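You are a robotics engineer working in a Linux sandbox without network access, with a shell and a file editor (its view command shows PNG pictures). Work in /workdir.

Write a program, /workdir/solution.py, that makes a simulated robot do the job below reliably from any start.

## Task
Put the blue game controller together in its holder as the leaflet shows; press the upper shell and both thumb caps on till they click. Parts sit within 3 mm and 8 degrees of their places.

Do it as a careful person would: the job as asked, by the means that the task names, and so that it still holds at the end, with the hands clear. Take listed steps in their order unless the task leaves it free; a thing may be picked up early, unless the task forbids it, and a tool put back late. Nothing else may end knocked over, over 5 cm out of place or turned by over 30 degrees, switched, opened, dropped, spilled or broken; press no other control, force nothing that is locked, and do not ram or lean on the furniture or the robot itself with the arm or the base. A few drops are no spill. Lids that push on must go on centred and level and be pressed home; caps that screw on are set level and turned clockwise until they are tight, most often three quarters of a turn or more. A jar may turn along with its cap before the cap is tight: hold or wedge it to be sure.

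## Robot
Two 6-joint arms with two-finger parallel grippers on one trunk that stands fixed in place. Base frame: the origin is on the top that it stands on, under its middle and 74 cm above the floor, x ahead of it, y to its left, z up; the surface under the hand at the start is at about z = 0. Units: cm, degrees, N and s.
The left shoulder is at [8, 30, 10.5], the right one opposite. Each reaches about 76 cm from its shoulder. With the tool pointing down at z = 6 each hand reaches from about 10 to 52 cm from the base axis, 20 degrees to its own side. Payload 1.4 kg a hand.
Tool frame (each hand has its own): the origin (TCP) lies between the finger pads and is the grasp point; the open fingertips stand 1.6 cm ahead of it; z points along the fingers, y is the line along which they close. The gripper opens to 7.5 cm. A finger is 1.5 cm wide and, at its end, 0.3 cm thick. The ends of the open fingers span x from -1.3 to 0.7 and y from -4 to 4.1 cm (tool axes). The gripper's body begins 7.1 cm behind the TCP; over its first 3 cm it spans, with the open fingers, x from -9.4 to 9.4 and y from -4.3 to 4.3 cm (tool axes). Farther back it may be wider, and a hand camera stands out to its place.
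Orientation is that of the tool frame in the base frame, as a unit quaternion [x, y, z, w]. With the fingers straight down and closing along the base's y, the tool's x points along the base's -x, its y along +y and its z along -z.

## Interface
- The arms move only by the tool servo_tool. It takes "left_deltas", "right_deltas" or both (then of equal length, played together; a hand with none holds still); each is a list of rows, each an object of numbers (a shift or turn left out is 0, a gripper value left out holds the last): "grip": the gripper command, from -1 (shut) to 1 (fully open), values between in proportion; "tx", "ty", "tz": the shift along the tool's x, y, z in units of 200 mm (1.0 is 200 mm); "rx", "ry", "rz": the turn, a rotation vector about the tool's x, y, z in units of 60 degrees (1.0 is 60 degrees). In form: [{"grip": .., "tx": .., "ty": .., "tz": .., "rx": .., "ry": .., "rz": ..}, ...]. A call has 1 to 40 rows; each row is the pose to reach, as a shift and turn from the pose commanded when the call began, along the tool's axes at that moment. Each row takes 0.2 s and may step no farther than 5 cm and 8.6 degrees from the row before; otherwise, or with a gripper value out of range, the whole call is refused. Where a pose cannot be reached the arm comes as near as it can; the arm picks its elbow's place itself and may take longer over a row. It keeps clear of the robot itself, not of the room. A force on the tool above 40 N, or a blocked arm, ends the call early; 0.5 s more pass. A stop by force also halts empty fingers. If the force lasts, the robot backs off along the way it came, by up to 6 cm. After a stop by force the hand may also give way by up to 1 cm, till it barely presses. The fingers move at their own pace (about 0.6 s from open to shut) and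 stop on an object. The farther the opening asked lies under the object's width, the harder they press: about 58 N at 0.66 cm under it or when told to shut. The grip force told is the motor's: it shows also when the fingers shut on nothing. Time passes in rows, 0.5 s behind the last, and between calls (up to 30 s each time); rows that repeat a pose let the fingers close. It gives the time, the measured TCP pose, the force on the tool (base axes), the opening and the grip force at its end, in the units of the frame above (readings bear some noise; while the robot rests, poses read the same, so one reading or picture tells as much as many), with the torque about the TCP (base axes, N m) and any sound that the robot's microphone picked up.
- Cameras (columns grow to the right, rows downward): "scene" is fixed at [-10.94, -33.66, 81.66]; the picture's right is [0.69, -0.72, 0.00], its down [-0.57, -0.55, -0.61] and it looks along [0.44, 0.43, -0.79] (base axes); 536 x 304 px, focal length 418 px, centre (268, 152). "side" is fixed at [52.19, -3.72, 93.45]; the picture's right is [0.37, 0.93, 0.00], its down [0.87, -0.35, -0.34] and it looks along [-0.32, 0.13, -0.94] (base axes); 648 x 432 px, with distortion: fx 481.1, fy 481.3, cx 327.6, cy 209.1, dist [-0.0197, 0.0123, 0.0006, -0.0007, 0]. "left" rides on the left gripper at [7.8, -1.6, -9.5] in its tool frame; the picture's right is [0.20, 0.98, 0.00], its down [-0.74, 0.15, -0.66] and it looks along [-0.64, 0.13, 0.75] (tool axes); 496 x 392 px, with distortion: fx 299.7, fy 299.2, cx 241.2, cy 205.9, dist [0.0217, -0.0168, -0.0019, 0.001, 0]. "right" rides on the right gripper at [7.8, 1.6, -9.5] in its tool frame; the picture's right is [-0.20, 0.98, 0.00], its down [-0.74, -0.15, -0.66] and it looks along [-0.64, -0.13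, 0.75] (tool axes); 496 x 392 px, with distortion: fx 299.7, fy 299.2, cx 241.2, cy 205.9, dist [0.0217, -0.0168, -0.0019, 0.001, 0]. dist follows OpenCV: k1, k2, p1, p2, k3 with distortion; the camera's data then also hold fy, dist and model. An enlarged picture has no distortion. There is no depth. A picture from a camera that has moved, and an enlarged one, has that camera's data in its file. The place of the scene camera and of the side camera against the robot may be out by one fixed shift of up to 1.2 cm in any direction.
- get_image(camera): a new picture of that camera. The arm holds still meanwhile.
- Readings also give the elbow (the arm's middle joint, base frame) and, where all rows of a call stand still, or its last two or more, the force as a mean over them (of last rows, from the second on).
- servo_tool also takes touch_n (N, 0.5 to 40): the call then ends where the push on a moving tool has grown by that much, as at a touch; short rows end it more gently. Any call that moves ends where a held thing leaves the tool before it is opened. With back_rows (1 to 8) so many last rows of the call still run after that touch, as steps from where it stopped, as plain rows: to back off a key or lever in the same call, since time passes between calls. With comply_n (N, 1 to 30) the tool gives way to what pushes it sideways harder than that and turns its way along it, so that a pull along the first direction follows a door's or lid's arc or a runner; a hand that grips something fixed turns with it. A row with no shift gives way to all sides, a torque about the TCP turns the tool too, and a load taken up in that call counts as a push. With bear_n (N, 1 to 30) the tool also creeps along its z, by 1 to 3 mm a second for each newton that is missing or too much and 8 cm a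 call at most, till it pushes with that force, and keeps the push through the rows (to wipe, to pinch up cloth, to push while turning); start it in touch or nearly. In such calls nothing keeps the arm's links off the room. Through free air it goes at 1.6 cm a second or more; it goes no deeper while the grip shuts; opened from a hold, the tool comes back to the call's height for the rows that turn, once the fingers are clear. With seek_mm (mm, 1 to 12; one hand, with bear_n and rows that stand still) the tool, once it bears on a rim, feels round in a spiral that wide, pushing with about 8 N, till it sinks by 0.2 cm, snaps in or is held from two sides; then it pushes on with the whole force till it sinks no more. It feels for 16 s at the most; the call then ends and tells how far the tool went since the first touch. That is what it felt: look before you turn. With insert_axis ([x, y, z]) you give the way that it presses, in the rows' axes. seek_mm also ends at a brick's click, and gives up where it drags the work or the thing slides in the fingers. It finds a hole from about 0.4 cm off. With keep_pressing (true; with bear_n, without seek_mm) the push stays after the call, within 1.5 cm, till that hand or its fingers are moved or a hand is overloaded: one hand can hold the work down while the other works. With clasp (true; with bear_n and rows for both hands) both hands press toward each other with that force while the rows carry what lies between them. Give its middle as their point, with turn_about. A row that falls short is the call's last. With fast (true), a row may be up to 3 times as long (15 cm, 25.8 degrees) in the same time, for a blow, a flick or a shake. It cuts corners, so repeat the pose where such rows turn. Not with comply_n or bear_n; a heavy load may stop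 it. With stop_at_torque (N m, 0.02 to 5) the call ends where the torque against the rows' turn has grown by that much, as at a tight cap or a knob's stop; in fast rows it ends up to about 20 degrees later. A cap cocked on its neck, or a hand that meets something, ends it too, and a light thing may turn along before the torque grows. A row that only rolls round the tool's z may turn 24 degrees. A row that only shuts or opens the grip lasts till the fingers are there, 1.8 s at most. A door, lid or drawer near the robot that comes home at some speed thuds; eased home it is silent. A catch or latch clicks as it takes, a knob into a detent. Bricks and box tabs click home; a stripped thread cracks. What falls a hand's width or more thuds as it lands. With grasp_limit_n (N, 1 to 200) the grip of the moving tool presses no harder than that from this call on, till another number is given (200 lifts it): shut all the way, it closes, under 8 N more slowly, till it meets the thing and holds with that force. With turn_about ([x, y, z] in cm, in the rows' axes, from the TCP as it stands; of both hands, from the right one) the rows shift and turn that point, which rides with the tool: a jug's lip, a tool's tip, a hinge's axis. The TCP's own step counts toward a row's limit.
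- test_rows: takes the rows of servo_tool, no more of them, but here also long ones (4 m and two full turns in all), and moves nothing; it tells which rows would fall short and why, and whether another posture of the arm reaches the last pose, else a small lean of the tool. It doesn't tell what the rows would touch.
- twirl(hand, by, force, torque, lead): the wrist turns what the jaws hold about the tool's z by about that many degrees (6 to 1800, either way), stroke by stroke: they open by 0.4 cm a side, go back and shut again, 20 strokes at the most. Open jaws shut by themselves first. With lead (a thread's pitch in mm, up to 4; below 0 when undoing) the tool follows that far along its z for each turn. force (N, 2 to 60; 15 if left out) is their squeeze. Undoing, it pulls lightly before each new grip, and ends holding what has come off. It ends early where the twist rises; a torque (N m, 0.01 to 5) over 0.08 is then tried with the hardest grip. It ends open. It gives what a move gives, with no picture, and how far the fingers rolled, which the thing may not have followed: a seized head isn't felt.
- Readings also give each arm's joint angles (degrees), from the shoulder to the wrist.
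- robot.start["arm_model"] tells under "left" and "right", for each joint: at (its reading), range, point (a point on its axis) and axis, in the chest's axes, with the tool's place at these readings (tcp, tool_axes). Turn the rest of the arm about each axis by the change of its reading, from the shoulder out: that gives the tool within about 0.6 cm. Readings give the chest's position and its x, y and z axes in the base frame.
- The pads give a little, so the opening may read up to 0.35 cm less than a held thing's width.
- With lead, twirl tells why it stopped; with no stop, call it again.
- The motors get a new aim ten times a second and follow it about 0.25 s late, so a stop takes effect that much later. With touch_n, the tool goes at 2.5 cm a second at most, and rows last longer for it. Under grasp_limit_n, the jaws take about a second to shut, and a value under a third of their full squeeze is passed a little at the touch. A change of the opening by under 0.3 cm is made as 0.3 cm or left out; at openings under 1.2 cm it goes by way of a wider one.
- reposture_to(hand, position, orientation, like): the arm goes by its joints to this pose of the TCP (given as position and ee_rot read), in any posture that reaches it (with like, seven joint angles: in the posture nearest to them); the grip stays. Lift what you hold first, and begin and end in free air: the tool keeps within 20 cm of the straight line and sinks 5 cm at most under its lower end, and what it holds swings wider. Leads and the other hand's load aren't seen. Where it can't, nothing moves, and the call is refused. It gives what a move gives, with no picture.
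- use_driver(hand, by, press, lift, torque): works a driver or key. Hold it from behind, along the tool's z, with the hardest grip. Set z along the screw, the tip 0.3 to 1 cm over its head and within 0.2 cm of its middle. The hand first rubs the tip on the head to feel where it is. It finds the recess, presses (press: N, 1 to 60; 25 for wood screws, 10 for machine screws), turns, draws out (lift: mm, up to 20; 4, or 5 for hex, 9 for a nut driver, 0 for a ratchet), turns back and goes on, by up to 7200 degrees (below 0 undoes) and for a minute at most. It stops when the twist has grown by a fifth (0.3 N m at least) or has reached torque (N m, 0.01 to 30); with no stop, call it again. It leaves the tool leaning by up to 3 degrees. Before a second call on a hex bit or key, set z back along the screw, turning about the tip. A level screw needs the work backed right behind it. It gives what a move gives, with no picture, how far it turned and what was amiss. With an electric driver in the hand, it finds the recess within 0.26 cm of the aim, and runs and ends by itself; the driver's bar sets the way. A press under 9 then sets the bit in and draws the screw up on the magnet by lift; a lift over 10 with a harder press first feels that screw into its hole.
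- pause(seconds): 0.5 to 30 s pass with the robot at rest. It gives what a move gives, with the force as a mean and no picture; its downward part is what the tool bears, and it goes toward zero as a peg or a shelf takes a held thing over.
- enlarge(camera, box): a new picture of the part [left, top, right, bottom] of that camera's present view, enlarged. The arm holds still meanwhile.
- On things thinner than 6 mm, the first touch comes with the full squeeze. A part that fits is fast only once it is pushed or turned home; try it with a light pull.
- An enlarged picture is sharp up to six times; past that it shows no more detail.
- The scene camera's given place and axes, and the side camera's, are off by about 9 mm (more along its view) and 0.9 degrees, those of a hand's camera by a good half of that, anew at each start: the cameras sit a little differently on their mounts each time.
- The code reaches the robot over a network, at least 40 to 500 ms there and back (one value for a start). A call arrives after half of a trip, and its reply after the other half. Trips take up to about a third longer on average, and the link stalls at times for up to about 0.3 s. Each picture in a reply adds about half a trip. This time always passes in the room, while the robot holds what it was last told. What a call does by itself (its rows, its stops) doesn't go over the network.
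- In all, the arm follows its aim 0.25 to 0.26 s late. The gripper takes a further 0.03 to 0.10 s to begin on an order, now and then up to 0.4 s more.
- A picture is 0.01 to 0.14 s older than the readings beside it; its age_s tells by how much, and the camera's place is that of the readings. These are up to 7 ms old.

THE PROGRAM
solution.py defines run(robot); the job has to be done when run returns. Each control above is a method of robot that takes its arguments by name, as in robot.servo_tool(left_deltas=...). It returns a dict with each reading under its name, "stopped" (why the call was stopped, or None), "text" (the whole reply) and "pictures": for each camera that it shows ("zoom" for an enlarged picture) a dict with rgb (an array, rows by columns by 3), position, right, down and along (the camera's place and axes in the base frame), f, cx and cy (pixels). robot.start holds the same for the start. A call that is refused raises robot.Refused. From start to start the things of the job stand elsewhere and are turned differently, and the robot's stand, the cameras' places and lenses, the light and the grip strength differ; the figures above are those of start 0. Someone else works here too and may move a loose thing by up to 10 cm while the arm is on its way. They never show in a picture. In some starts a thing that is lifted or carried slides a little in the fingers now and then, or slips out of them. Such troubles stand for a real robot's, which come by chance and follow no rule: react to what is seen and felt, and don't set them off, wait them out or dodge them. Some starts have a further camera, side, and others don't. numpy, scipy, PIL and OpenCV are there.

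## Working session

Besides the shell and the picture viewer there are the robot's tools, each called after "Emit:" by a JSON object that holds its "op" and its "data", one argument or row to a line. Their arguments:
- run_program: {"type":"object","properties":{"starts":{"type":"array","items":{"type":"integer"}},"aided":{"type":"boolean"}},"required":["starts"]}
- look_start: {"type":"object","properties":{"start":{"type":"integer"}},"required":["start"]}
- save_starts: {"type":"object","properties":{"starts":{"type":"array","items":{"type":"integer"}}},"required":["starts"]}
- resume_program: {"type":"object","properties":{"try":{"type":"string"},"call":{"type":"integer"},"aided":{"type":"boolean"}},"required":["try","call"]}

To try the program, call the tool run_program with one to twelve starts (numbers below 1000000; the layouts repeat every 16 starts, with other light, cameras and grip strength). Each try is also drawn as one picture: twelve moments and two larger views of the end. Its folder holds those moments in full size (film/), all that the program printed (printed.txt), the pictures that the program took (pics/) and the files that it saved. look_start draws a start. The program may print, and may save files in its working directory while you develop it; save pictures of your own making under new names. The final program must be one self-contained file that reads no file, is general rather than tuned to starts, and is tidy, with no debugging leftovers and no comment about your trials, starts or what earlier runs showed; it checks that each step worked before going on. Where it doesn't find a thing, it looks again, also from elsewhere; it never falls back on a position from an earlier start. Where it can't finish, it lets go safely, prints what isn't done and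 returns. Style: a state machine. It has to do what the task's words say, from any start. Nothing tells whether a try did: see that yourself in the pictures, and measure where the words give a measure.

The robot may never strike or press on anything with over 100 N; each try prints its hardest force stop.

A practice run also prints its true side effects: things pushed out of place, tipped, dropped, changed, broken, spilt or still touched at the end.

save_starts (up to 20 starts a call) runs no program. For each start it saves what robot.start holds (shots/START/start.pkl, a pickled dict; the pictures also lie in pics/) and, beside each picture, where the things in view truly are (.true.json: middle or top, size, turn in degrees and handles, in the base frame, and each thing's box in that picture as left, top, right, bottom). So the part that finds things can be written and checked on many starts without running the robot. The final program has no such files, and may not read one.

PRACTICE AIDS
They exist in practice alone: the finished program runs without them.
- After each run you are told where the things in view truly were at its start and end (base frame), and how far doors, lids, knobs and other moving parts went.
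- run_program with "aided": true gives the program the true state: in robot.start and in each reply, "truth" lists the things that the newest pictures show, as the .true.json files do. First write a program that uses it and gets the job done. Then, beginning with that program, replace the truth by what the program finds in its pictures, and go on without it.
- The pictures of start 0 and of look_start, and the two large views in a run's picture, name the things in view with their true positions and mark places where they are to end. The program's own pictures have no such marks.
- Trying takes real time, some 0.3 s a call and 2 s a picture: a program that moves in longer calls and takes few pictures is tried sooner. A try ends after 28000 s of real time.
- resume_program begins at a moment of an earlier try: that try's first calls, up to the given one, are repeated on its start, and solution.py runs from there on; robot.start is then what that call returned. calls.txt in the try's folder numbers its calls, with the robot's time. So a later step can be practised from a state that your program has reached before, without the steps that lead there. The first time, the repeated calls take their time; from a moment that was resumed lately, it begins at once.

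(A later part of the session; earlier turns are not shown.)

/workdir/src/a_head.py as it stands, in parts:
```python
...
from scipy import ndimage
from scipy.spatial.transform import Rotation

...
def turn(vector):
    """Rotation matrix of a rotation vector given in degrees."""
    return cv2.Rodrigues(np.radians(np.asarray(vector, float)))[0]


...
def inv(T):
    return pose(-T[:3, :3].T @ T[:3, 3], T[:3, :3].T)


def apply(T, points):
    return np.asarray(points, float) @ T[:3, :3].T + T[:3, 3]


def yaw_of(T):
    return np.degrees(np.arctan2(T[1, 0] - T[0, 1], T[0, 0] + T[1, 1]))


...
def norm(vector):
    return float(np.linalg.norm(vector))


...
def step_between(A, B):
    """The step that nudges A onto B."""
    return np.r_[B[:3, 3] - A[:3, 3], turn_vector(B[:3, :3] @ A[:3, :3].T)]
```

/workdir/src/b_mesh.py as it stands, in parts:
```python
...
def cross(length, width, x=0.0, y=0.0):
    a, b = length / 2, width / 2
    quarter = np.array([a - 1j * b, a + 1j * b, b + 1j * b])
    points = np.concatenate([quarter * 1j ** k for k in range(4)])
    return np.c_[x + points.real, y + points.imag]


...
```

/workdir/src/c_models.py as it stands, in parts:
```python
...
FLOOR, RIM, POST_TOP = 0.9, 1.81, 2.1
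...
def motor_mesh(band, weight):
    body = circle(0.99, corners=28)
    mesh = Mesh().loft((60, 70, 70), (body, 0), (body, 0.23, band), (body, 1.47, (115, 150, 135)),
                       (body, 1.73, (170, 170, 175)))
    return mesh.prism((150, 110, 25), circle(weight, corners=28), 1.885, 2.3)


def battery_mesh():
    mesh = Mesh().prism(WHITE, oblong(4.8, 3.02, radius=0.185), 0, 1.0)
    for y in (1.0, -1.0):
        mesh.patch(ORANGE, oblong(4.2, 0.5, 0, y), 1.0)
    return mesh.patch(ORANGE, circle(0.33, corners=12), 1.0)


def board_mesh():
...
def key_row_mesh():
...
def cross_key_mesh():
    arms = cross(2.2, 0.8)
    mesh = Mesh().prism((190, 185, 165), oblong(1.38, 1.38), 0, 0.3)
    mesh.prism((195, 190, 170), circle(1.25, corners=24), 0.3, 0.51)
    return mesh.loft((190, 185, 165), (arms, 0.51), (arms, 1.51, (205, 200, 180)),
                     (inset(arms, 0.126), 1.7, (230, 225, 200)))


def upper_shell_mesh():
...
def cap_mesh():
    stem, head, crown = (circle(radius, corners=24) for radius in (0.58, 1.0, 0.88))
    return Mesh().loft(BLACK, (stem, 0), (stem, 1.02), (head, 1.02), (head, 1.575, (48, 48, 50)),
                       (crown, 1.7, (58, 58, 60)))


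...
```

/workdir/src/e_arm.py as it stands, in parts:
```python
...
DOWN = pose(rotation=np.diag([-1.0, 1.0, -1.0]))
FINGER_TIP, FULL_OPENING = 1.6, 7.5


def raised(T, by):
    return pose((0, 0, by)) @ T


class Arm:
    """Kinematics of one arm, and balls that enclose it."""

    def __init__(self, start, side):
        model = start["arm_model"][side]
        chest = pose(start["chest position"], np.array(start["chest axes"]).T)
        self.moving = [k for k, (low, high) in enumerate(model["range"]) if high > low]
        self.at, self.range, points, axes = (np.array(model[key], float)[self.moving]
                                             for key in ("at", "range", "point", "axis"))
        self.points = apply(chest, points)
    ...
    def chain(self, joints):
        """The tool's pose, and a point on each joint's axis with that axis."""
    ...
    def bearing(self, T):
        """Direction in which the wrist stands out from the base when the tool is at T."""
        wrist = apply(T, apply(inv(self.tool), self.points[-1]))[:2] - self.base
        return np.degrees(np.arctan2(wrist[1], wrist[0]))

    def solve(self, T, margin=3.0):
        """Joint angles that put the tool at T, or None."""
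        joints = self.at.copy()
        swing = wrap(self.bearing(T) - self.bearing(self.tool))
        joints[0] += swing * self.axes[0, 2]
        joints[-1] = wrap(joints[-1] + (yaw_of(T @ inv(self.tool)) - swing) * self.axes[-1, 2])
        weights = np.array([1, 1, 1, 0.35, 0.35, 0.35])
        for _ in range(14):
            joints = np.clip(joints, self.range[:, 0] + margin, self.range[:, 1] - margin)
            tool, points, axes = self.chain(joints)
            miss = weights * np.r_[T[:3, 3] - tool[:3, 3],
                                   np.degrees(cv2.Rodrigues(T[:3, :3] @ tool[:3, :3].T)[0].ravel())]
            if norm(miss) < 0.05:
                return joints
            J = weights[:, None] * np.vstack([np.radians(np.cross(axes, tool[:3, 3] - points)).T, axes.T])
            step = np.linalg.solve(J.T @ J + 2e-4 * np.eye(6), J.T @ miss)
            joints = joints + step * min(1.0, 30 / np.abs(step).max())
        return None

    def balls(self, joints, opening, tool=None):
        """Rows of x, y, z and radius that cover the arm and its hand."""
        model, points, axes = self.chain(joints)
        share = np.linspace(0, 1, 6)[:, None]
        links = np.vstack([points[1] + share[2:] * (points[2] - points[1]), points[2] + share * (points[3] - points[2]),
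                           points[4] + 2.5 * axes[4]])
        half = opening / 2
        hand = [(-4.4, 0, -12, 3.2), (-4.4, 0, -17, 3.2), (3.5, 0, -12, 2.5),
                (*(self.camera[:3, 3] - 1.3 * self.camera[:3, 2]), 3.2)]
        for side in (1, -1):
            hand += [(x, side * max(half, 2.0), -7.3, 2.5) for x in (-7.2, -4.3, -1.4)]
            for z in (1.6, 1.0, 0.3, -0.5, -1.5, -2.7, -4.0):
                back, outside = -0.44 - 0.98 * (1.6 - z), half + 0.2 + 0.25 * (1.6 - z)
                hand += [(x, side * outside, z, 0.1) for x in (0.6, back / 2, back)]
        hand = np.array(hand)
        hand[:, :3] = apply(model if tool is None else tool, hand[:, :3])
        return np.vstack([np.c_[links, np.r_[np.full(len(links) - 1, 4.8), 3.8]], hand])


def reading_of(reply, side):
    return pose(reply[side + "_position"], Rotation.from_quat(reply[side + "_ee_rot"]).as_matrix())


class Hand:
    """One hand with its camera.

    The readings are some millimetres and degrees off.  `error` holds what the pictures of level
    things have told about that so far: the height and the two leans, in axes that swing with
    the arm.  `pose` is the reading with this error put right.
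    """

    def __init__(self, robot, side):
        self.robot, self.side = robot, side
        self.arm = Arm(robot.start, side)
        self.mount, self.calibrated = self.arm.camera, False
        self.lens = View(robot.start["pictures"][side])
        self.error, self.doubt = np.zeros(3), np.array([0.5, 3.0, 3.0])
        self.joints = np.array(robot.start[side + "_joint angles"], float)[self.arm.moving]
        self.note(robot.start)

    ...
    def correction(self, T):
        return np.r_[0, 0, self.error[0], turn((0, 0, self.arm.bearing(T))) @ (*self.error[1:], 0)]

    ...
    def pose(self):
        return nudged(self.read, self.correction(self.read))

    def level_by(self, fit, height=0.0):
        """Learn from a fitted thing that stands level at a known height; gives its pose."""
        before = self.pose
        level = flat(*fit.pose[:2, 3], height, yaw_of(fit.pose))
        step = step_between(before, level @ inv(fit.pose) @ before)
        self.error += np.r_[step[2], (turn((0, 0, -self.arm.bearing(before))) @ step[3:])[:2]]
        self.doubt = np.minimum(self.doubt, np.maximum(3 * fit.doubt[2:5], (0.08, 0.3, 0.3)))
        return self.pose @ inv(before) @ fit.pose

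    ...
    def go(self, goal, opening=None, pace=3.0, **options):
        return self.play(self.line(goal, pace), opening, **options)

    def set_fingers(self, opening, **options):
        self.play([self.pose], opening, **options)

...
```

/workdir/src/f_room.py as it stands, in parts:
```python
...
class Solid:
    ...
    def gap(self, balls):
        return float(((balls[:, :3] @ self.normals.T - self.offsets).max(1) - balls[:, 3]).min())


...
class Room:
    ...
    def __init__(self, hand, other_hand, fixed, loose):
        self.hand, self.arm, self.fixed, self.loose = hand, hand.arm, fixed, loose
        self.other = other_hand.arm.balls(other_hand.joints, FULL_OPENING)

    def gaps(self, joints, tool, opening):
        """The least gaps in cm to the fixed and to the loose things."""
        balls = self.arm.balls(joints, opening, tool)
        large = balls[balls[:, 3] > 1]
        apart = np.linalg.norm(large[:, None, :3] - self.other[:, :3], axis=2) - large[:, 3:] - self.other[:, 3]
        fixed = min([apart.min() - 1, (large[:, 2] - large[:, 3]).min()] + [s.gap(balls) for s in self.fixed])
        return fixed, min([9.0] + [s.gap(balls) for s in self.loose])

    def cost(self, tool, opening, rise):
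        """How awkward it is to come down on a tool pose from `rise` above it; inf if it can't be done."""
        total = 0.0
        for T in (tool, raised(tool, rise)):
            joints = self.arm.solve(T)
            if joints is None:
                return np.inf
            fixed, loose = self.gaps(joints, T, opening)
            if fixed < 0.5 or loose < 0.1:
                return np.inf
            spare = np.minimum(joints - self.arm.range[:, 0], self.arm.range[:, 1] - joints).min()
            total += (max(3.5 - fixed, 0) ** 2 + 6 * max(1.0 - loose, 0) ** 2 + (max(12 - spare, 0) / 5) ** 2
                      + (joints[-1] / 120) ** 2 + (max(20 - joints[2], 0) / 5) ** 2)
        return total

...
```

View /tmp/m.png

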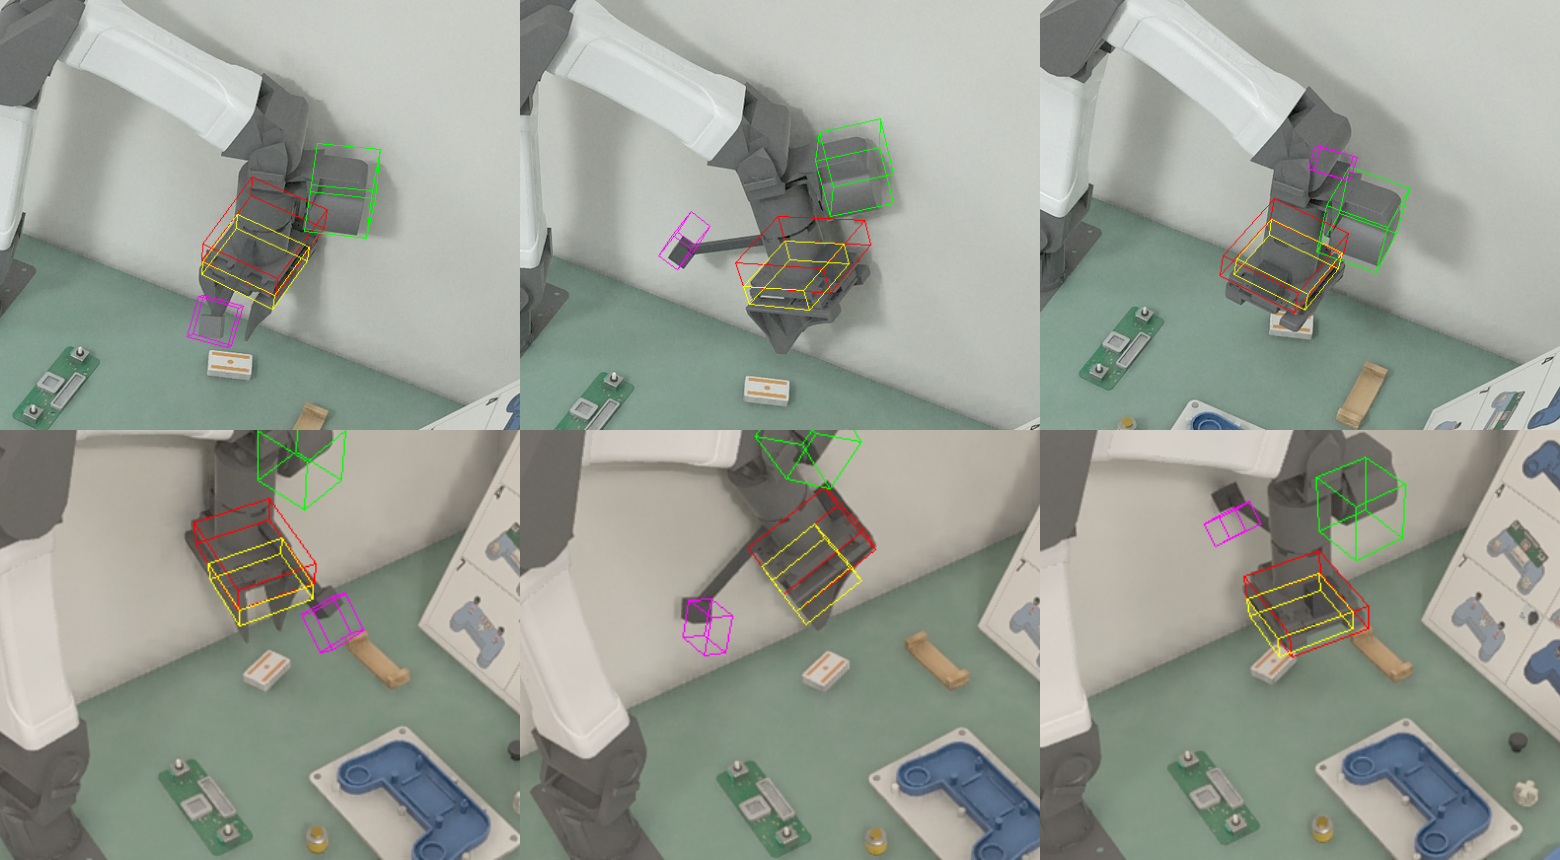

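```bash
cd /workdir; python3 - <<'EOF'
p='/workdir/src/e_arm.py'
s=open(p).read()
a=s.index('    def balls(self'); b=s.index('def reading_of')
s=s[:a]+'''    def balls(self, joints, opening, tool=None):
        """Rows of x, y, z and radius that outline the arm and its hand."""
        model, points, axes = self.chain(joints)
        share = np.linspace(0, 1, 6)[:, None]
        links = np.vstack([points[1] + share[2:] * (points[2] - points[1]), points[2] + share * (points[3] - points[2])])
        wrist = pose(points[4], np.c_[axes[4], np.cross(axes[5], axes[4]), axes[5]])
        fingers = FINGER_EDGE + (0, opening / 2, 0)
        hand = np.vstack([self.camera[:3, 3] - 1.1 * self.camera[:3, 2], RAIL, fingers, fingers * (1, -1, 1)])
        centres = np.vstack([links, apply(model if tool is None else tool, hand), apply(wrist, WRIST_MOTOR)])
        return np.c_[centres, np.r_[np.full(len(links), 4.6), 2.0, np.zeros(len(centres) - len(links) - 1)]]


'''+s[b:]
s=s.replace('''FINGER_TIP, FULL_OPENING = 1.6, 7.5


def raised(T, by):
    return pose((0, 0, by)) @ T
''','''FINGER_TIP, FULL_OPENING = 1.6, 7.5
RAIL = np.array(list(itertools.product(np.linspace(-9.4, 0.7, 6), (-4.3, -2, 0, 2, 4.3), (-7.1, -10))))
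WRIST_MOTOR = np.array(list(itertools.product((0, 3, 5.9), (-3, 0, 3), (-3, 3))))
FINGER_EDGE = np.array([(x, min(0.2 + 0.27 * depth, 2.4) if depth < 6 else 2.4, FINGER_TIP - depth)
                        for depth in (0, 0.6, 1.3, 2.1, 3.1, 4.3, 6.4, 8.7)
                        for x in np.linspace(0.7, -0.44 - depth, 4)])


def raised(T, by):
    return pose((0, 0, by)) @ T


def backed(tool, rise):
    """A tool pose drawn back along the fingers until it has risen by so much."""
    return tool @ pose((0, 0, rise / tool[2, 2]))
''')
s=s.replace('''    things have told about that so far: the height and the two leans, in axes that swing with
    the arm.''','''    things have told about that so far: the height and the three turns, in axes that swing with
    the arm.''')
s=s.replace("self.error, self.doubt = np.zeros(3), np.array","self.error, self.doubt = np.zeros(4), np.array")
s=s.replace("@ (*self.error[1:], 0)]","@ self.error[1:]]")
s=s.replace('''    def level_by(self, fit, height=0.0):
        """Learn from a fitted thing that stands level at a known height; gives its pose."""
        before = self.pose
        level = flat(*fit.pose[:2, 3], height, yaw_of(fit.pose))
        step = step_between(before, level @ inv(fit.pose) @ before)
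        self.error += np.r_[step[2], (turn((0, 0, -self.arm.bearing(before))) @ step[3:])[:2]]
''','''    def level_by(self, fit, yaw=None):
        """Learn from a fitted thing that stands level on the table, at this yaw if that is known.
        Gives the thing's pose."""
        before = self.pose
        level = flat(*fit.pose[:2, 3], 0, yaw_of(fit.pose) if yaw is None else yaw)
        step = step_between(before, level @ inv(fit.pose) @ before)
        self.error += np.r_[step[2], turn((0, 0, -self.arm.bearing(before))) @ step[3:]]
''')
s=s.replace('''    def set_fingers(self''','''    def settle(self, goal, within=0.06, pace=3.0):
        """Go to a pose, and make up for the joints' friction in further small moves."""
        stopped = self.go(goal, pace=pace)
        for _ in range(3):
            miss = step_between(self.pose, goal)
            if stopped or norm(miss[:3]) + norm(miss[3:]) / 12 < within or self.force[2] > 7:
                break
            stopped = self.go(goal)
        return stopped

    def set_fingers(self''')
open(p,'w').write(s)

p='/workdir/src/f_room.py'
s=open(p).read()
s=s.replace("[-34.5]","[-33.5]")
s=s.replace('''        large = balls[balls[:, 3] > 1]
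        apart = np.linalg.norm(large[:, None, :3] - self.other[:, :3], axis=2) - large[:, 3:] - self.other[:, 3]
        fixed = min([apart.min() - 1, (large[:, 2] - large[:, 3]).min()] + [s.gap(balls) for s in self.fixed])
''','''        apart = cdist(balls[:, :3], self.other[:, :3]) - balls[:, 3:] - self.other[:, 3]
        above = (balls[:, 2] - balls[:, 3])[balls[:, 3] > 0]
        fixed = min([apart.min() - 2, above.min() + 1] + [s.gap(balls) for s in self.fixed])
''')
s=s.replace("self.other = other_hand.arm.balls(other_hand.joints, FULL_OPENING)","self.other = other_hand.arm.balls(other_hand.joints, FULL_OPENING)[::2]")
s=s.replace("for T in (tool, raised(tool, rise)):","for T in (tool, backed(tool, rise)):")
s=s.replace("if fixed < 0.5 or loose < 0.1:","if fixed < 0.3:")
s=s.replace("max(3.5 - fixed, 0) ** 2 + 6 * max(1.0 - loose, 0) ** 2","max(3.0 - fixed, 0) ** 3 + 20 * max(0.8 - loose, 0) ** 2")
open(p,'w').write(s)

p='/workdir/src/a_head.py'
s=open(p).read()
s=s.replace("from scipy.spatial.transform","from scipy.spatial.distance import cdist\nfrom scipy.spatial.transform")
open(p,'w').write(s)
EOF
cat > src/g_parts.py <<'EOF'
# ---------------------------------------------------------------- the parts and how they are held

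class Hold:
    """A way to hold a part: the tool's yaw against it, the width between the pads, the height
    of the fingertips above its underside and the middle of the pinch."""

    def __init__(self, yaw, width, tip, middle=(0.0, 0.0)):
        self.yaw, self.width, self.tip, self.middle = yaw, width, tip, middle

    def tool(self, lean=0.0, cant=0.0):
        """The tool's pose in the part's frame.  A lean points the fingers away from the hand
        camera, a cant tips them sideways."""
        tool = DOWN @ pose(rotation=turn((0, -lean, 0)))
        corners = apply(tool, [(0.7, 0, FINGER_TIP), (-0.44, 0, FINGER_TIP)])
        pinch = corners[:, 0].mean() + 0.1 - 0.011 * lean
        return (flat(*self.middle, self.tip, self.yaw) @ pose(rotation=turn((cant, 0, 0)))
                @ pose((-pinch, 0, -corners[:, 2].min())) @ tool)


class Part:
    """A part of the controller.

    It looks the same after a turn by `period`.  `seat` is its place in the holder's frame, `entry`
    the height above that at which it may first touch, `guides` names what it is lined up with.
    `holds` serve to seat it, `spare_holds` only to move it about the table.
    """

    def __init__(self, name, mesh, period, seat, entry, guides, holds, spare_holds=(), presses=()):
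        self.name, self.mesh, self.period = name, mesh, period
        self.seat, self.entry, self.guides = seat, entry, guides
        self.holds, self.spare_holds, self.presses = holds, list(spare_holds), presses
        self.round = period < 90
        self.size = np.ptp(mesh.points, axis=0)
        self.middle = (mesh.points.min(0) + mesh.points.max(0)) / 2
        self.pose = None

    def turned(self, T):
        """All the poses at which the part looks as it does at T."""
        return [T @ flat(yaw=yaw) for yaw in np.arange(0, 360, self.period)]


def controller_parts():
    """The parts in the order of the leaflet."""
    def all_round(width, tip):
        return [Hold(yaw, width, tip) for yaw in (90, 60, 120, 30, 150)]

    shell, board = ("lower shell",), flat(0, 1.83, POST_TOP)
    whole = ("board", "upper shell", "lower shell")
    red, yellow, cap = motor_mesh((150, 45, 35), 0.84), motor_mesh((160, 130, 20), 0.595), cap_mesh()
    return [
        Part("red motor", red, 15, flat(-5.92, -2.36, FLOOR), 0.62, shell, all_round(1.98, 1.2)),
        Part("yellow motor", yellow, 15, flat(5.92, -2.36, FLOOR), 0.62, shell, all_round(1.98, 1.2)),
        Part("battery", battery_mesh(), 180, flat(0, 1.8, FLOOR), 0.35, shell,
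             [Hold(90, 4.8, 0.5), Hold(0, 3.02, 0.5), Hold(180, 3.02, 0.5)]),
        Part("board", board_mesh(), 360, board, 0.6, shell,
             [Hold(yaw, 2.4, 0.24, (0, -0.8)) for yaw in (90, 270)],
             [Hold(yaw, 1.58, 0.4, (x, 0)) for yaw in range(0, 360, 90) for x in (5, -5)]
             + [Hold(yaw, 0.42, 1.4, (x, 0)) for yaw in range(15, 360, 30) for x in (5, -5)]),
        Part("key row", key_row_mesh(), 180, board @ flat(0, 1.448, 0.255), 0.33, ("board",),
             [Hold(90, 4.35, 0.75)], [Hold(0, 0.82, 0.7, (x, 0)) for x in (0, -1.15)]),
        Part("cross key", cross_key_mesh(), 90, board @ flat(0, -0.8, 0.255), 0.33, ("board",),
             [Hold(90, 2.2, 0.8)], [Hold(45, 2.12, 0.7)]),
        Part("upper shell", upper_shell_mesh(), 360, flat(0, 0, RIM), 1.0, ("lower shell", "plate"),
             [Hold(yaw, 5.59, 0.7, (0, 1.83)) for yaw in (0, 180)],
             [Hold(yaw + 9 * side, 3.85, 0.7, (5.9 * side, -2.2)) for yaw in (90, 270) for side in (1, -1)],
             presses=[(-2.9, 1.5), (2.9, 1.5)]),
        Part("left thumb cap", cap, 15, board @ flat(-5, 0, 1.29), 0.8, whole, all_round(2.0, 0.75), presses=[(0, 0)]),
        Part("right thumb cap", cap, 15, board @ flat(5, 0, 1.29), 0.8, whole, all_round(2.0, 0.75), presses=[(0, 0)]),
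    ]


EOF
cat > src/i_plan.py <<'EOF'
# ---------------------------------------------------------------- planning a move

HOVER = 5.5


class Move:
    """One pick and place.  `grasp` is the tool's pose in the part's frame, and `spot` the pose
    on the table at which the part is set down, or None if it goes to its seat."""

    def __init__(self, cost, hand, part, hold, grasp, source, opening):
        self.cost, self.hand, self.part, self.hold = cost, hand, part, hold
        self.grasp, self.source, self.opening = grasp, source, opening
        self.spot = None


class Planner:
    """Chooses how to bring a part to its seat: at once, or by way of a free spot on the table."""

    def __init__(self, bench, part):
        self.bench, self.part = bench, part
        self.rooms = {hand: bench.room(hand, part) for hand in (bench.left, bench.right)}
        free = bench.room(bench.left, part, loose=False)
        self.seating = {hold: free.cost(bench.holder @ part.seat @ hold.tool(), hold.width + 1, 2.0)
                        for hold in part.holds}

    def picks(self, hand, source, hold, lean=0.0, cant=0.0, extra=0.0):
        """The feasible moves that take the part from a pose with a given hold."""
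        grasp, moves = hold.tool(lean, cant), []
        for T in self.part.turned(source):
            for slack, risk in ((1.6, 0.0), (0.9, 3.0)):
                opening = min(max(hold.width, 0.8) + slack, FULL_OPENING)
                cost = self.rooms[hand].cost(T @ grasp, opening, HOVER)
                if cost < np.inf:
                    moves.append(Move(cost + risk + extra, hand, self.part, hold, grasp, T, opening))
                if cost < 3:
                    break
        return moves

    def direct(self, source):
        """The best move from a pose to the seat, or None."""
        holds = [hold for hold in self.part.holds if self.seating[hold] < np.inf]
        if self.part.round:
            holds = sorted(holds, key=self.seating.get)[:1]
        moves = [move for hold in holds for move in self.picks(self.bench.left, source, hold, extra=self.seating[hold])]
        return min(moves, key=lambda move: move.cost, default=None)

    def any_picks(self):
        """Moves that only lift the part, the least awkward first."""
        part, moves = self.part, []
        holds = part.holds[:1] if part.round else part.holds + part.spare_holds
        for lean, cant in ((0, 0), (15, 0), (27, 0), (36, 0), (15, 14), (15, -14), (32, 14), (32, -14)):
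            awkward = (lean / 18) ** 2 + abs(cant) / 3
            if len(moves) > 1 and moves[1].cost < awkward:
                continue
            for hand, hold in itertools.product(self.rooms, holds):
                if not cant or hold.width < 2.3 and part.size[0] < 6:
                    offside = norm(hold.middle) / 4 * (hold not in part.holds) + (hold.width < 0.6)
                    moves += self.picks(hand, part.pose, hold, lean, cant, awkward + offside)
            moves.sort(key=lambda move: move.cost)
        return moves

    def relay(self, moves):
        """Give one of the moves a free spot, if possible one from which the part goes straight to its seat."""
        part, best, least = self.part, None, np.inf
        spots = self.bench.free_spots(part)
        yaws = np.arange(0, 360, 30)
        for tried, (crowding, (x, y)) in enumerate(spots):
            if crowding > least or tried > 40 and best is not None:
                break
            for T in (flat(x, y, 0, yaw) for yaw in yaws):
                room = self.bench.room_round(part, T)
                if room < 0.8:
                    continue
                puts = [(move.cost + self.rooms[move.hand].cost(T @ move.grasp, move.opening, HOVER), k)
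                        for k, move in enumerate(moves[:4])]
                cost, k = min(puts)
                cost += crowding + max(2.5 - room, 0) ** 2
                if cost < least:
                    onward = self.direct(T)
                    cost += 30 + 2 * self.bench.left.arm.distance(T) if onward is None else onward.cost
                    if cost < least:
                        best, least, spot = moves[k], cost, T
        if best is not None:
            best.spot = spot
        return best

    def choose(self, to_seat):
        direct = self.direct(self.part.pose) if to_seat else None
        if direct is not None and direct.cost < 5:
            return direct
        moves = self.any_picks()
        if direct is not None and direct.cost < moves[0].cost + 5:
            return direct
        return (self.relay(moves) if moves else None) or direct


EOF
python3 - <<'EOF'
p='/workdir/src/e_arm.py'
s=open(p).read()
s=s.replace('''    def solve(self, T, margin=3.0):''','''    def distance(self, T):
        return norm(T[:2, 3] - self.base)

    def solve(self, T, margin=3.0):''')
s=s.replace('''        joints = self.at.copy()
''','''        if not 8 < self.distance(T) < 68:
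            return None
        joints = self.at.copy()
''')
s=s.replace('''        weights = np.array([1, 1, 1, 0.35''','''        if abs(joints[-1]) > self.range[-1, 1] + 30:
            return None
        weights = np.array([1, 1, 1, 0.35''')
open(p,'w').write(s)
EOF
```

```text
(no output)
```

```bash
cd /workdir && ls && wc -l src/*.py dev/*.py && cat build.sh
```

```text
__pycache__
build.sh
dev
mont.py
pics
runs
shots
solution.py
src
start0
tools_montage.py
tools_truth.py
   73 src/a_head.py
   98 src/b_mesh.py
  116 src/c_models.py
  228 src/d_fit.py
  202 src/e_arm.py
  110 src/f_room.py
   71 src/g_parts.py
   96 src/i_plan.py
   60 dev/base0.py
  121 dev/exp1.py
   24 dev/exp2.py
    8 dev/layouts.py
   54 dev/lib.py
   98 dev/models.py
    8 dev/ov.py
   19 dev/rect.py
   14 dev/rect2.py
   18 dev/t1.py
   15 dev/t2.py
   30 dev/t3.py
   56 dev/t4.py
   25 dev/t5.py
   37 dev/t6.py
   10 dev/t7.py
    9 dev/view.py
 1600 total
#!/bin/bash
# usage: build.sh [extra dev files]
cd /workdir; cat src/[a-z]_*.py "$@" > solution.py; python3 -m py_compile solution.py
```

```bash
cd /workdir && cat src/a_head.py src/b_mesh.py src/c_models.py
```

```text
"""Assemble the blue game controller in its holder.

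Every part is known as a small coloured mesh.  The hand cameras fit these meshes to the
edges in their pictures, which tells where a part lies, how it sits in the fingers and
where its seat is.  A state machine fetches, seats and checks one part after the other.
Units: cm, degrees, N.  Poses are 4x4 matrices.
"""
import itertools

import cv2
import numpy as np
from scipy import ndimage
from scipy.spatial.distance import cdist
from scipy.spatial.transform import Rotation


# ---------------------------------------------------------------- poses

def pose(position=(0, 0, 0), rotation=None):
    T = np.eye(4)
    T[:3, 3] = position
    if rotation is not None:
        T[:3, :3] = rotation
    return T


def turn(vector):
    """Rotation matrix of a rotation vector given in degrees."""
    return cv2.Rodrigues(np.radians(np.asarray(vector, float)))[0]


def turn_vector(rotation):
    return Rotation.from_matrix(rotation[:3, :3]).as_rotvec(degrees=True)


def flat(x=0.0, y=0.0, z=0.0, yaw=0.0):
    return pose((x, y, z), turn((0, 0, yaw)))


def inv(T):
    return pose(-T[:3, :3].T @ T[:3, 3], T[:3, :3].T)


def apply(T, points):
    return np.asarray(points, float) @ T[:3, :3].T + T[:3, 3]


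def yaw_of(T):
    return np.degrees(np.arctan2(T[1, 0] - T[0, 1], T[0, 0] + T[1, 1]))


def tilt_of(T):
    return np.degrees(np.arccos(np.clip(T[2, 2], -1, 1)))


def wrap(angle, period=360.0):
    return (angle + period / 2) % period - period / 2


def norm(vector):
    return float(np.linalg.norm(vector))


def nudged(T, step):
    """T shifted by step[:3] and turned about its own origin by step[3:]."""
    return pose(T[:3, 3] + step[:3], turn(step[3:]) @ T[:3, :3])


def step_between(A, B):
    """The step that nudges A onto B."""
    return np.r_[B[:3, 3] - A[:3, 3], turn_vector(B[:3, :3] @ A[:3, :3].T)]


# ---------------------------------------------------------------- meshes

def circle(radius, x=0.0, y=0.0, corners=20):
    a = np.arange(corners) * 2 * np.pi / corners
    radius *= 1 + (np.pi / corners) ** 2 / 3
    return np.c_[x + radius * np.cos(a), y + radius * np.sin(a)]


def oblong(length, width, x=0.0, y=0.0, radius=0.0):
    """Counter-clockwise outline of a rectangle, with rounded corners if a radius is given."""
    points = []
    for k, (sx, sy) in enumerate(((1, 1), (-1, 1), (-1, -1), (1, -1))):
        for a in np.radians(90 * k + np.linspace(0, 90, 4 if radius else 1)):
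            points.append((x + sx * (length / 2 - radius) + radius * np.cos(a),
                           y + sy * (width / 2 - radius) + radius * np.sin(a)))
    return np.array(points)


def cross(length, width, x=0.0, y=0.0):
    a, b = length / 2, width / 2
    quarter = np.array([a - 1j * b, a + 1j * b, b + 1j * b])
    points = np.concatenate([quarter * 1j ** k for k in range(4)])
    return np.c_[x + points.real, y + points.imag]


def inset(outline, by):
    side = np.roll(outline, -1, 0) - outline
    ahead = np.c_[-side[:, 1], side[:, 0]] / np.linalg.norm(side, axis=1)[:, None]
    behind = np.roll(ahead, 1, 0)
    return outline + by * (ahead + behind) / (1 + (ahead * behind).sum(1))[:, None]


def triangulate(outline):
    """Ear clipping of a counter-clockwise polygon."""
    def area(a, b, c):
        return (b[0] - a[0]) * (c[..., 1] - a[1]) - (b[1] - a[1]) * (c[..., 0] - a[0])

    left, triangles = list(range(len(outline))), []
    while len(left) > 2:
        for k in range(len(left)):
            ear = [left[k - 2], left[k - 1], left[k]]
            a, b, c = outline[ear]
            rest = outline[[i for i in left if i not in ear]]
            inside = (area(a, b, rest) > 0) & (area(b, c, rest) > 0) & (area(c, a, rest) > 0)
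            if area(a, b, c) > 0 and not inside.any():
                break
        triangles.append(ear)
        left.remove(ear[1])
    return triangles


class Mesh:
    """Coloured triangles, and the lines between them that may show as edges."""

    def __init__(self):
        self.points = np.zeros((0, 3))
        self.faces = np.zeros((0, 3), int)
        self.colours = np.zeros((0, 3))
        self.lines = np.zeros((0, 2), int)

    def loft(self, colour, *rings):
        """Skin rings of (outline, height[, colour from here on]) and close the last one."""
        n = len(rings[0][0])
        here = np.arange(n)
        after = (here + 1) % n
        for k, (outline, height, *paint) in enumerate(rings):
            colour = paint[0] if paint else colour
            first = len(self.points)
            self.points = np.vstack([self.points, np.c_[outline, np.broadcast_to(height, n)]])
            lines = [np.c_[here, after]]
            if k < len(rings) - 1:
                faces = np.vstack([np.c_[here, after, after + n], np.c_[here, after + n, here + n]])
                lines.append(np.c_[here, here + n])
            else:
                faces = np.array(triangulate(outline))
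            self.faces = np.vstack([self.faces, faces + first])
            self.lines = np.vstack([self.lines, np.vstack(lines) + first])
            self.colours = np.vstack([self.colours, np.tile(colour, (len(faces), 1))])
        return self

    def prism(self, colour, outline, foot, top):
        return self.loft(colour, (outline, foot), (outline, top))

    def patch(self, colour, outline, height):
        return self.loft(colour, (outline, height + 0.002))


def joined(placed):
    """One mesh out of several (mesh, pose) pairs."""
    whole = Mesh()
    for mesh, T in placed:
        whole.faces = np.vstack([whole.faces, mesh.faces + len(whole.points)])
        whole.lines = np.vstack([whole.lines, mesh.lines + len(whole.points)])
        whole.colours = np.vstack([whole.colours, mesh.colours])
        whole.points = np.vstack([whole.points, apply(T, mesh.points)])
    return whole


# ---------------------------------------------------------------- the things of the job
# The holder's frame lies on the table under the lower shell: x runs along the controller
# to the robot's right, y away from the robot.  A part's frame lies in its underside.

TABLE, BLACK, GREY, WHITE = (85, 125, 100), (42, 42, 44), (165, 165, 165), (205, 205, 200)
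BLUE, DEEP_BLUE, ORANGE = (55, 100, 170), (42, 78, 135), (225, 120, 40)

HALF_OUTLINE = np.array([(3.77, -0.97), (4.07, -2.81), (4.33, -3.53), (4.85, -4.10), (5.56, -4.42), (6.33, -4.44),
                         (7.05, -4.16), (7.59, -3.65), (7.91, -2.97), (7.94, -2.23), (7.46, 0.83), (7.50, 2.36),
                         (7.32, 3.27), (6.85, 3.97), (6.14, 4.45), (5.30, 4.62)])
OUTLINE = np.vstack([HALF_OUTLINE, HALF_OUTLINE[::-1] * (-1, 1)])
FLOOR, RIM, POST_TOP = 0.9, 1.81, 2.1


def plate_mesh():
    mesh = Mesh().prism((200, 200, 195), oblong(18.92, 12.33, radius=0.77), 0, 0.6)
    pins = [(0, 5.07), (0, -1.42)]
    for side in (1, -1):
        pins += [(side * 4.49, 5.07), (side * 8.05, -0.06), (side * 6.24, -4.89)]
        for y in (5.4, -5.38):
            mesh.patch((150, 150, 150), circle(0.4, side * 8.7, y, 12), 0.6)
    for x, y in pins:
        mesh.loft((200, 200, 195), (circle(0.4, x, y, 10), 0.6), (circle(0.32, x, y, 10), 1.42))
    return mesh


def lower_shell_mesh():
    inner = inset(OUTLINE, 0.23)
    mesh = Mesh().loft(BLUE, (inset(OUTLINE, 0.045), 0.6), (OUTLINE, RIM), (inner, RIM), (inner, FLOOR, DEEP_BLUE))
    for side in (1, -1):
        ring, well = circle(1.24, side * 5.92, -2.36), circle(1.033, side * 5.92, -2.36)
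        mesh.loft(BLUE, (ring, FLOOR), (ring, 1.515), (well, 1.515), (well, FLOOR + 0.01, DEEP_BLUE))
        mesh.prism(BLUE, oblong(4.37, 0.22, 0, 1.8 + side * 1.67), FLOOR, 1.25)
        mesh.prism(BLUE, oblong(0.22, 2.3, side * 2.6, 1.8), FLOOR, 1.25)
        for y in (0.33, 3.43):
            mesh.prism(BLUE, circle(0.35, side * 3.5, y, 12), FLOOR, POST_TOP)
        mesh.prism(BLUE, circle(0.187, side * 3.5, 3.43, 10), POST_TOP, 2.7)
    return mesh


def motor_mesh(band, weight):
    body = circle(0.99, corners=28)
    mesh = Mesh().loft((60, 70, 70), (body, 0), (body, 0.23, band), (body, 1.47, (115, 150, 135)),
                       (body, 1.73, (170, 170, 175)))
    return mesh.prism((150, 110, 25), circle(weight, corners=28), 1.885, 2.3)


def battery_mesh():
    mesh = Mesh().prism(WHITE, oblong(4.8, 3.02, radius=0.185), 0, 1.0)
    for y in (1.0, -1.0):
        mesh.patch(ORANGE, oblong(4.2, 0.5, 0, y), 1.0)
    return mesh.patch(ORANGE, circle(0.33, corners=12), 1.0)


def board_mesh():
    mesh = Mesh().prism((30, 85, 45), oblong(12.4, 4.4, radius=0.57), 0, 0.16)
    for outer, inner in ((oblong(2.395, 2.395, 0, -0.8, 0.29), oblong(1.477, 1.477, 0, -0.8, 0.01)),
                         (oblong(5.49, 1.39, 0, 1.448, 0.2), oblong(5.075, 0.98, 0, 1.448, 0.01))):
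        mesh.loft(GREY, (outer, 0.16), (outer, 0.58), (inner, 0.58), (inner, 0.255, (125, 125, 125)))
    for x in (5.0, -5.0):
        box, stick = oblong(1.58, 1.58, x), circle(0.21, x, 0, 10)
        mesh.loft((80, 100, 85), (box, 0.16), (box, 1.067, GREY))
        mesh.prism(BLACK, circle(0.44, x, 0, 12), 1.067, 1.29)
        mesh.loft(WHITE, (stick, 1.29), (stick, 1.95), (circle(0.12, x, 0, 10), 2.09))
    return mesh


def key_row_mesh():
    strip = oblong(5.0, 0.86)
    mesh = Mesh().loft(BLACK, (strip, 0), (strip, 0.6, (60, 58, 60)))
    for k in (-1.5, -0.5, 0.5, 1.5):
        key = oblong(0.9, 0.82, k * 1.15)
        mesh.loft((180, 95, 30), (key, 0.6), (key, 1.55, (205, 108, 35)), (inset(key, 0.11), 1.74, (235, 128, 45)))
    return mesh


def cross_key_mesh():
    arms = cross(2.2, 0.8)
    mesh = Mesh().prism((190, 185, 165), oblong(1.38, 1.38), 0, 0.3)
    mesh.prism((195, 190, 170), circle(1.25, corners=24), 0.3, 0.51)
    return mesh.loft((190, 185, 165), (arms, 0.51), (arms, 1.51, (205, 200, 180)),
                     (inset(arms, 0.126), 1.7, (230, 225, 200)))


def upper_shell_mesh():
    top, dark = 1.83, (25, 35, 35)
    mesh = Mesh().prism((65, 110, 185), OUTLINE, 0, top)
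    for hole in (circle(0.77, 5.0, 1.86), circle(0.77, -5.0, 1.86), cross(2.37, 0.97, 0, 1.07),
                 oblong(4.52, 0.93, 0, 3.295)):
        mesh.patch(dark, hole, top)
    return mesh


def cap_mesh():
    stem, head, crown = (circle(radius, corners=24) for radius in (0.58, 1.0, 0.88))
    return Mesh().loft(BLACK, (stem, 0), (stem, 1.02), (head, 1.02), (head, 1.575, (48, 48, 50)),
                       (crown, 1.7, (58, 58, 60)))


def finger_mesh(opening):
    """Both fingers in the tool frame: wedges whose straight edge faces the hand camera."""
    mesh = Mesh()
    for side in (1, -1):
        rings = []
        for z, back, thickness in ((-7.5, -6.4, 2.38), (-4.78, -6.4, 2.38), (-2.67, -4.36, 1.47),
                                   (-0.86, -2.86, 0.71), (1.6, -0.44, 0.26)):
            front, inner = 0.7 - 0.014 * (1.6 - z), 0.054 * (1.6 - z) - 0.05
            middle = side * (opening + thickness + inner) / 2
            rings.append((oblong(front - back, thickness - inner, (front + back) / 2, middle), z))
        mesh.loft(BLACK, *rings)
    return mesh


PLATE, LOWER_SHELL = plate_mesh(), lower_shell_mesh()
```

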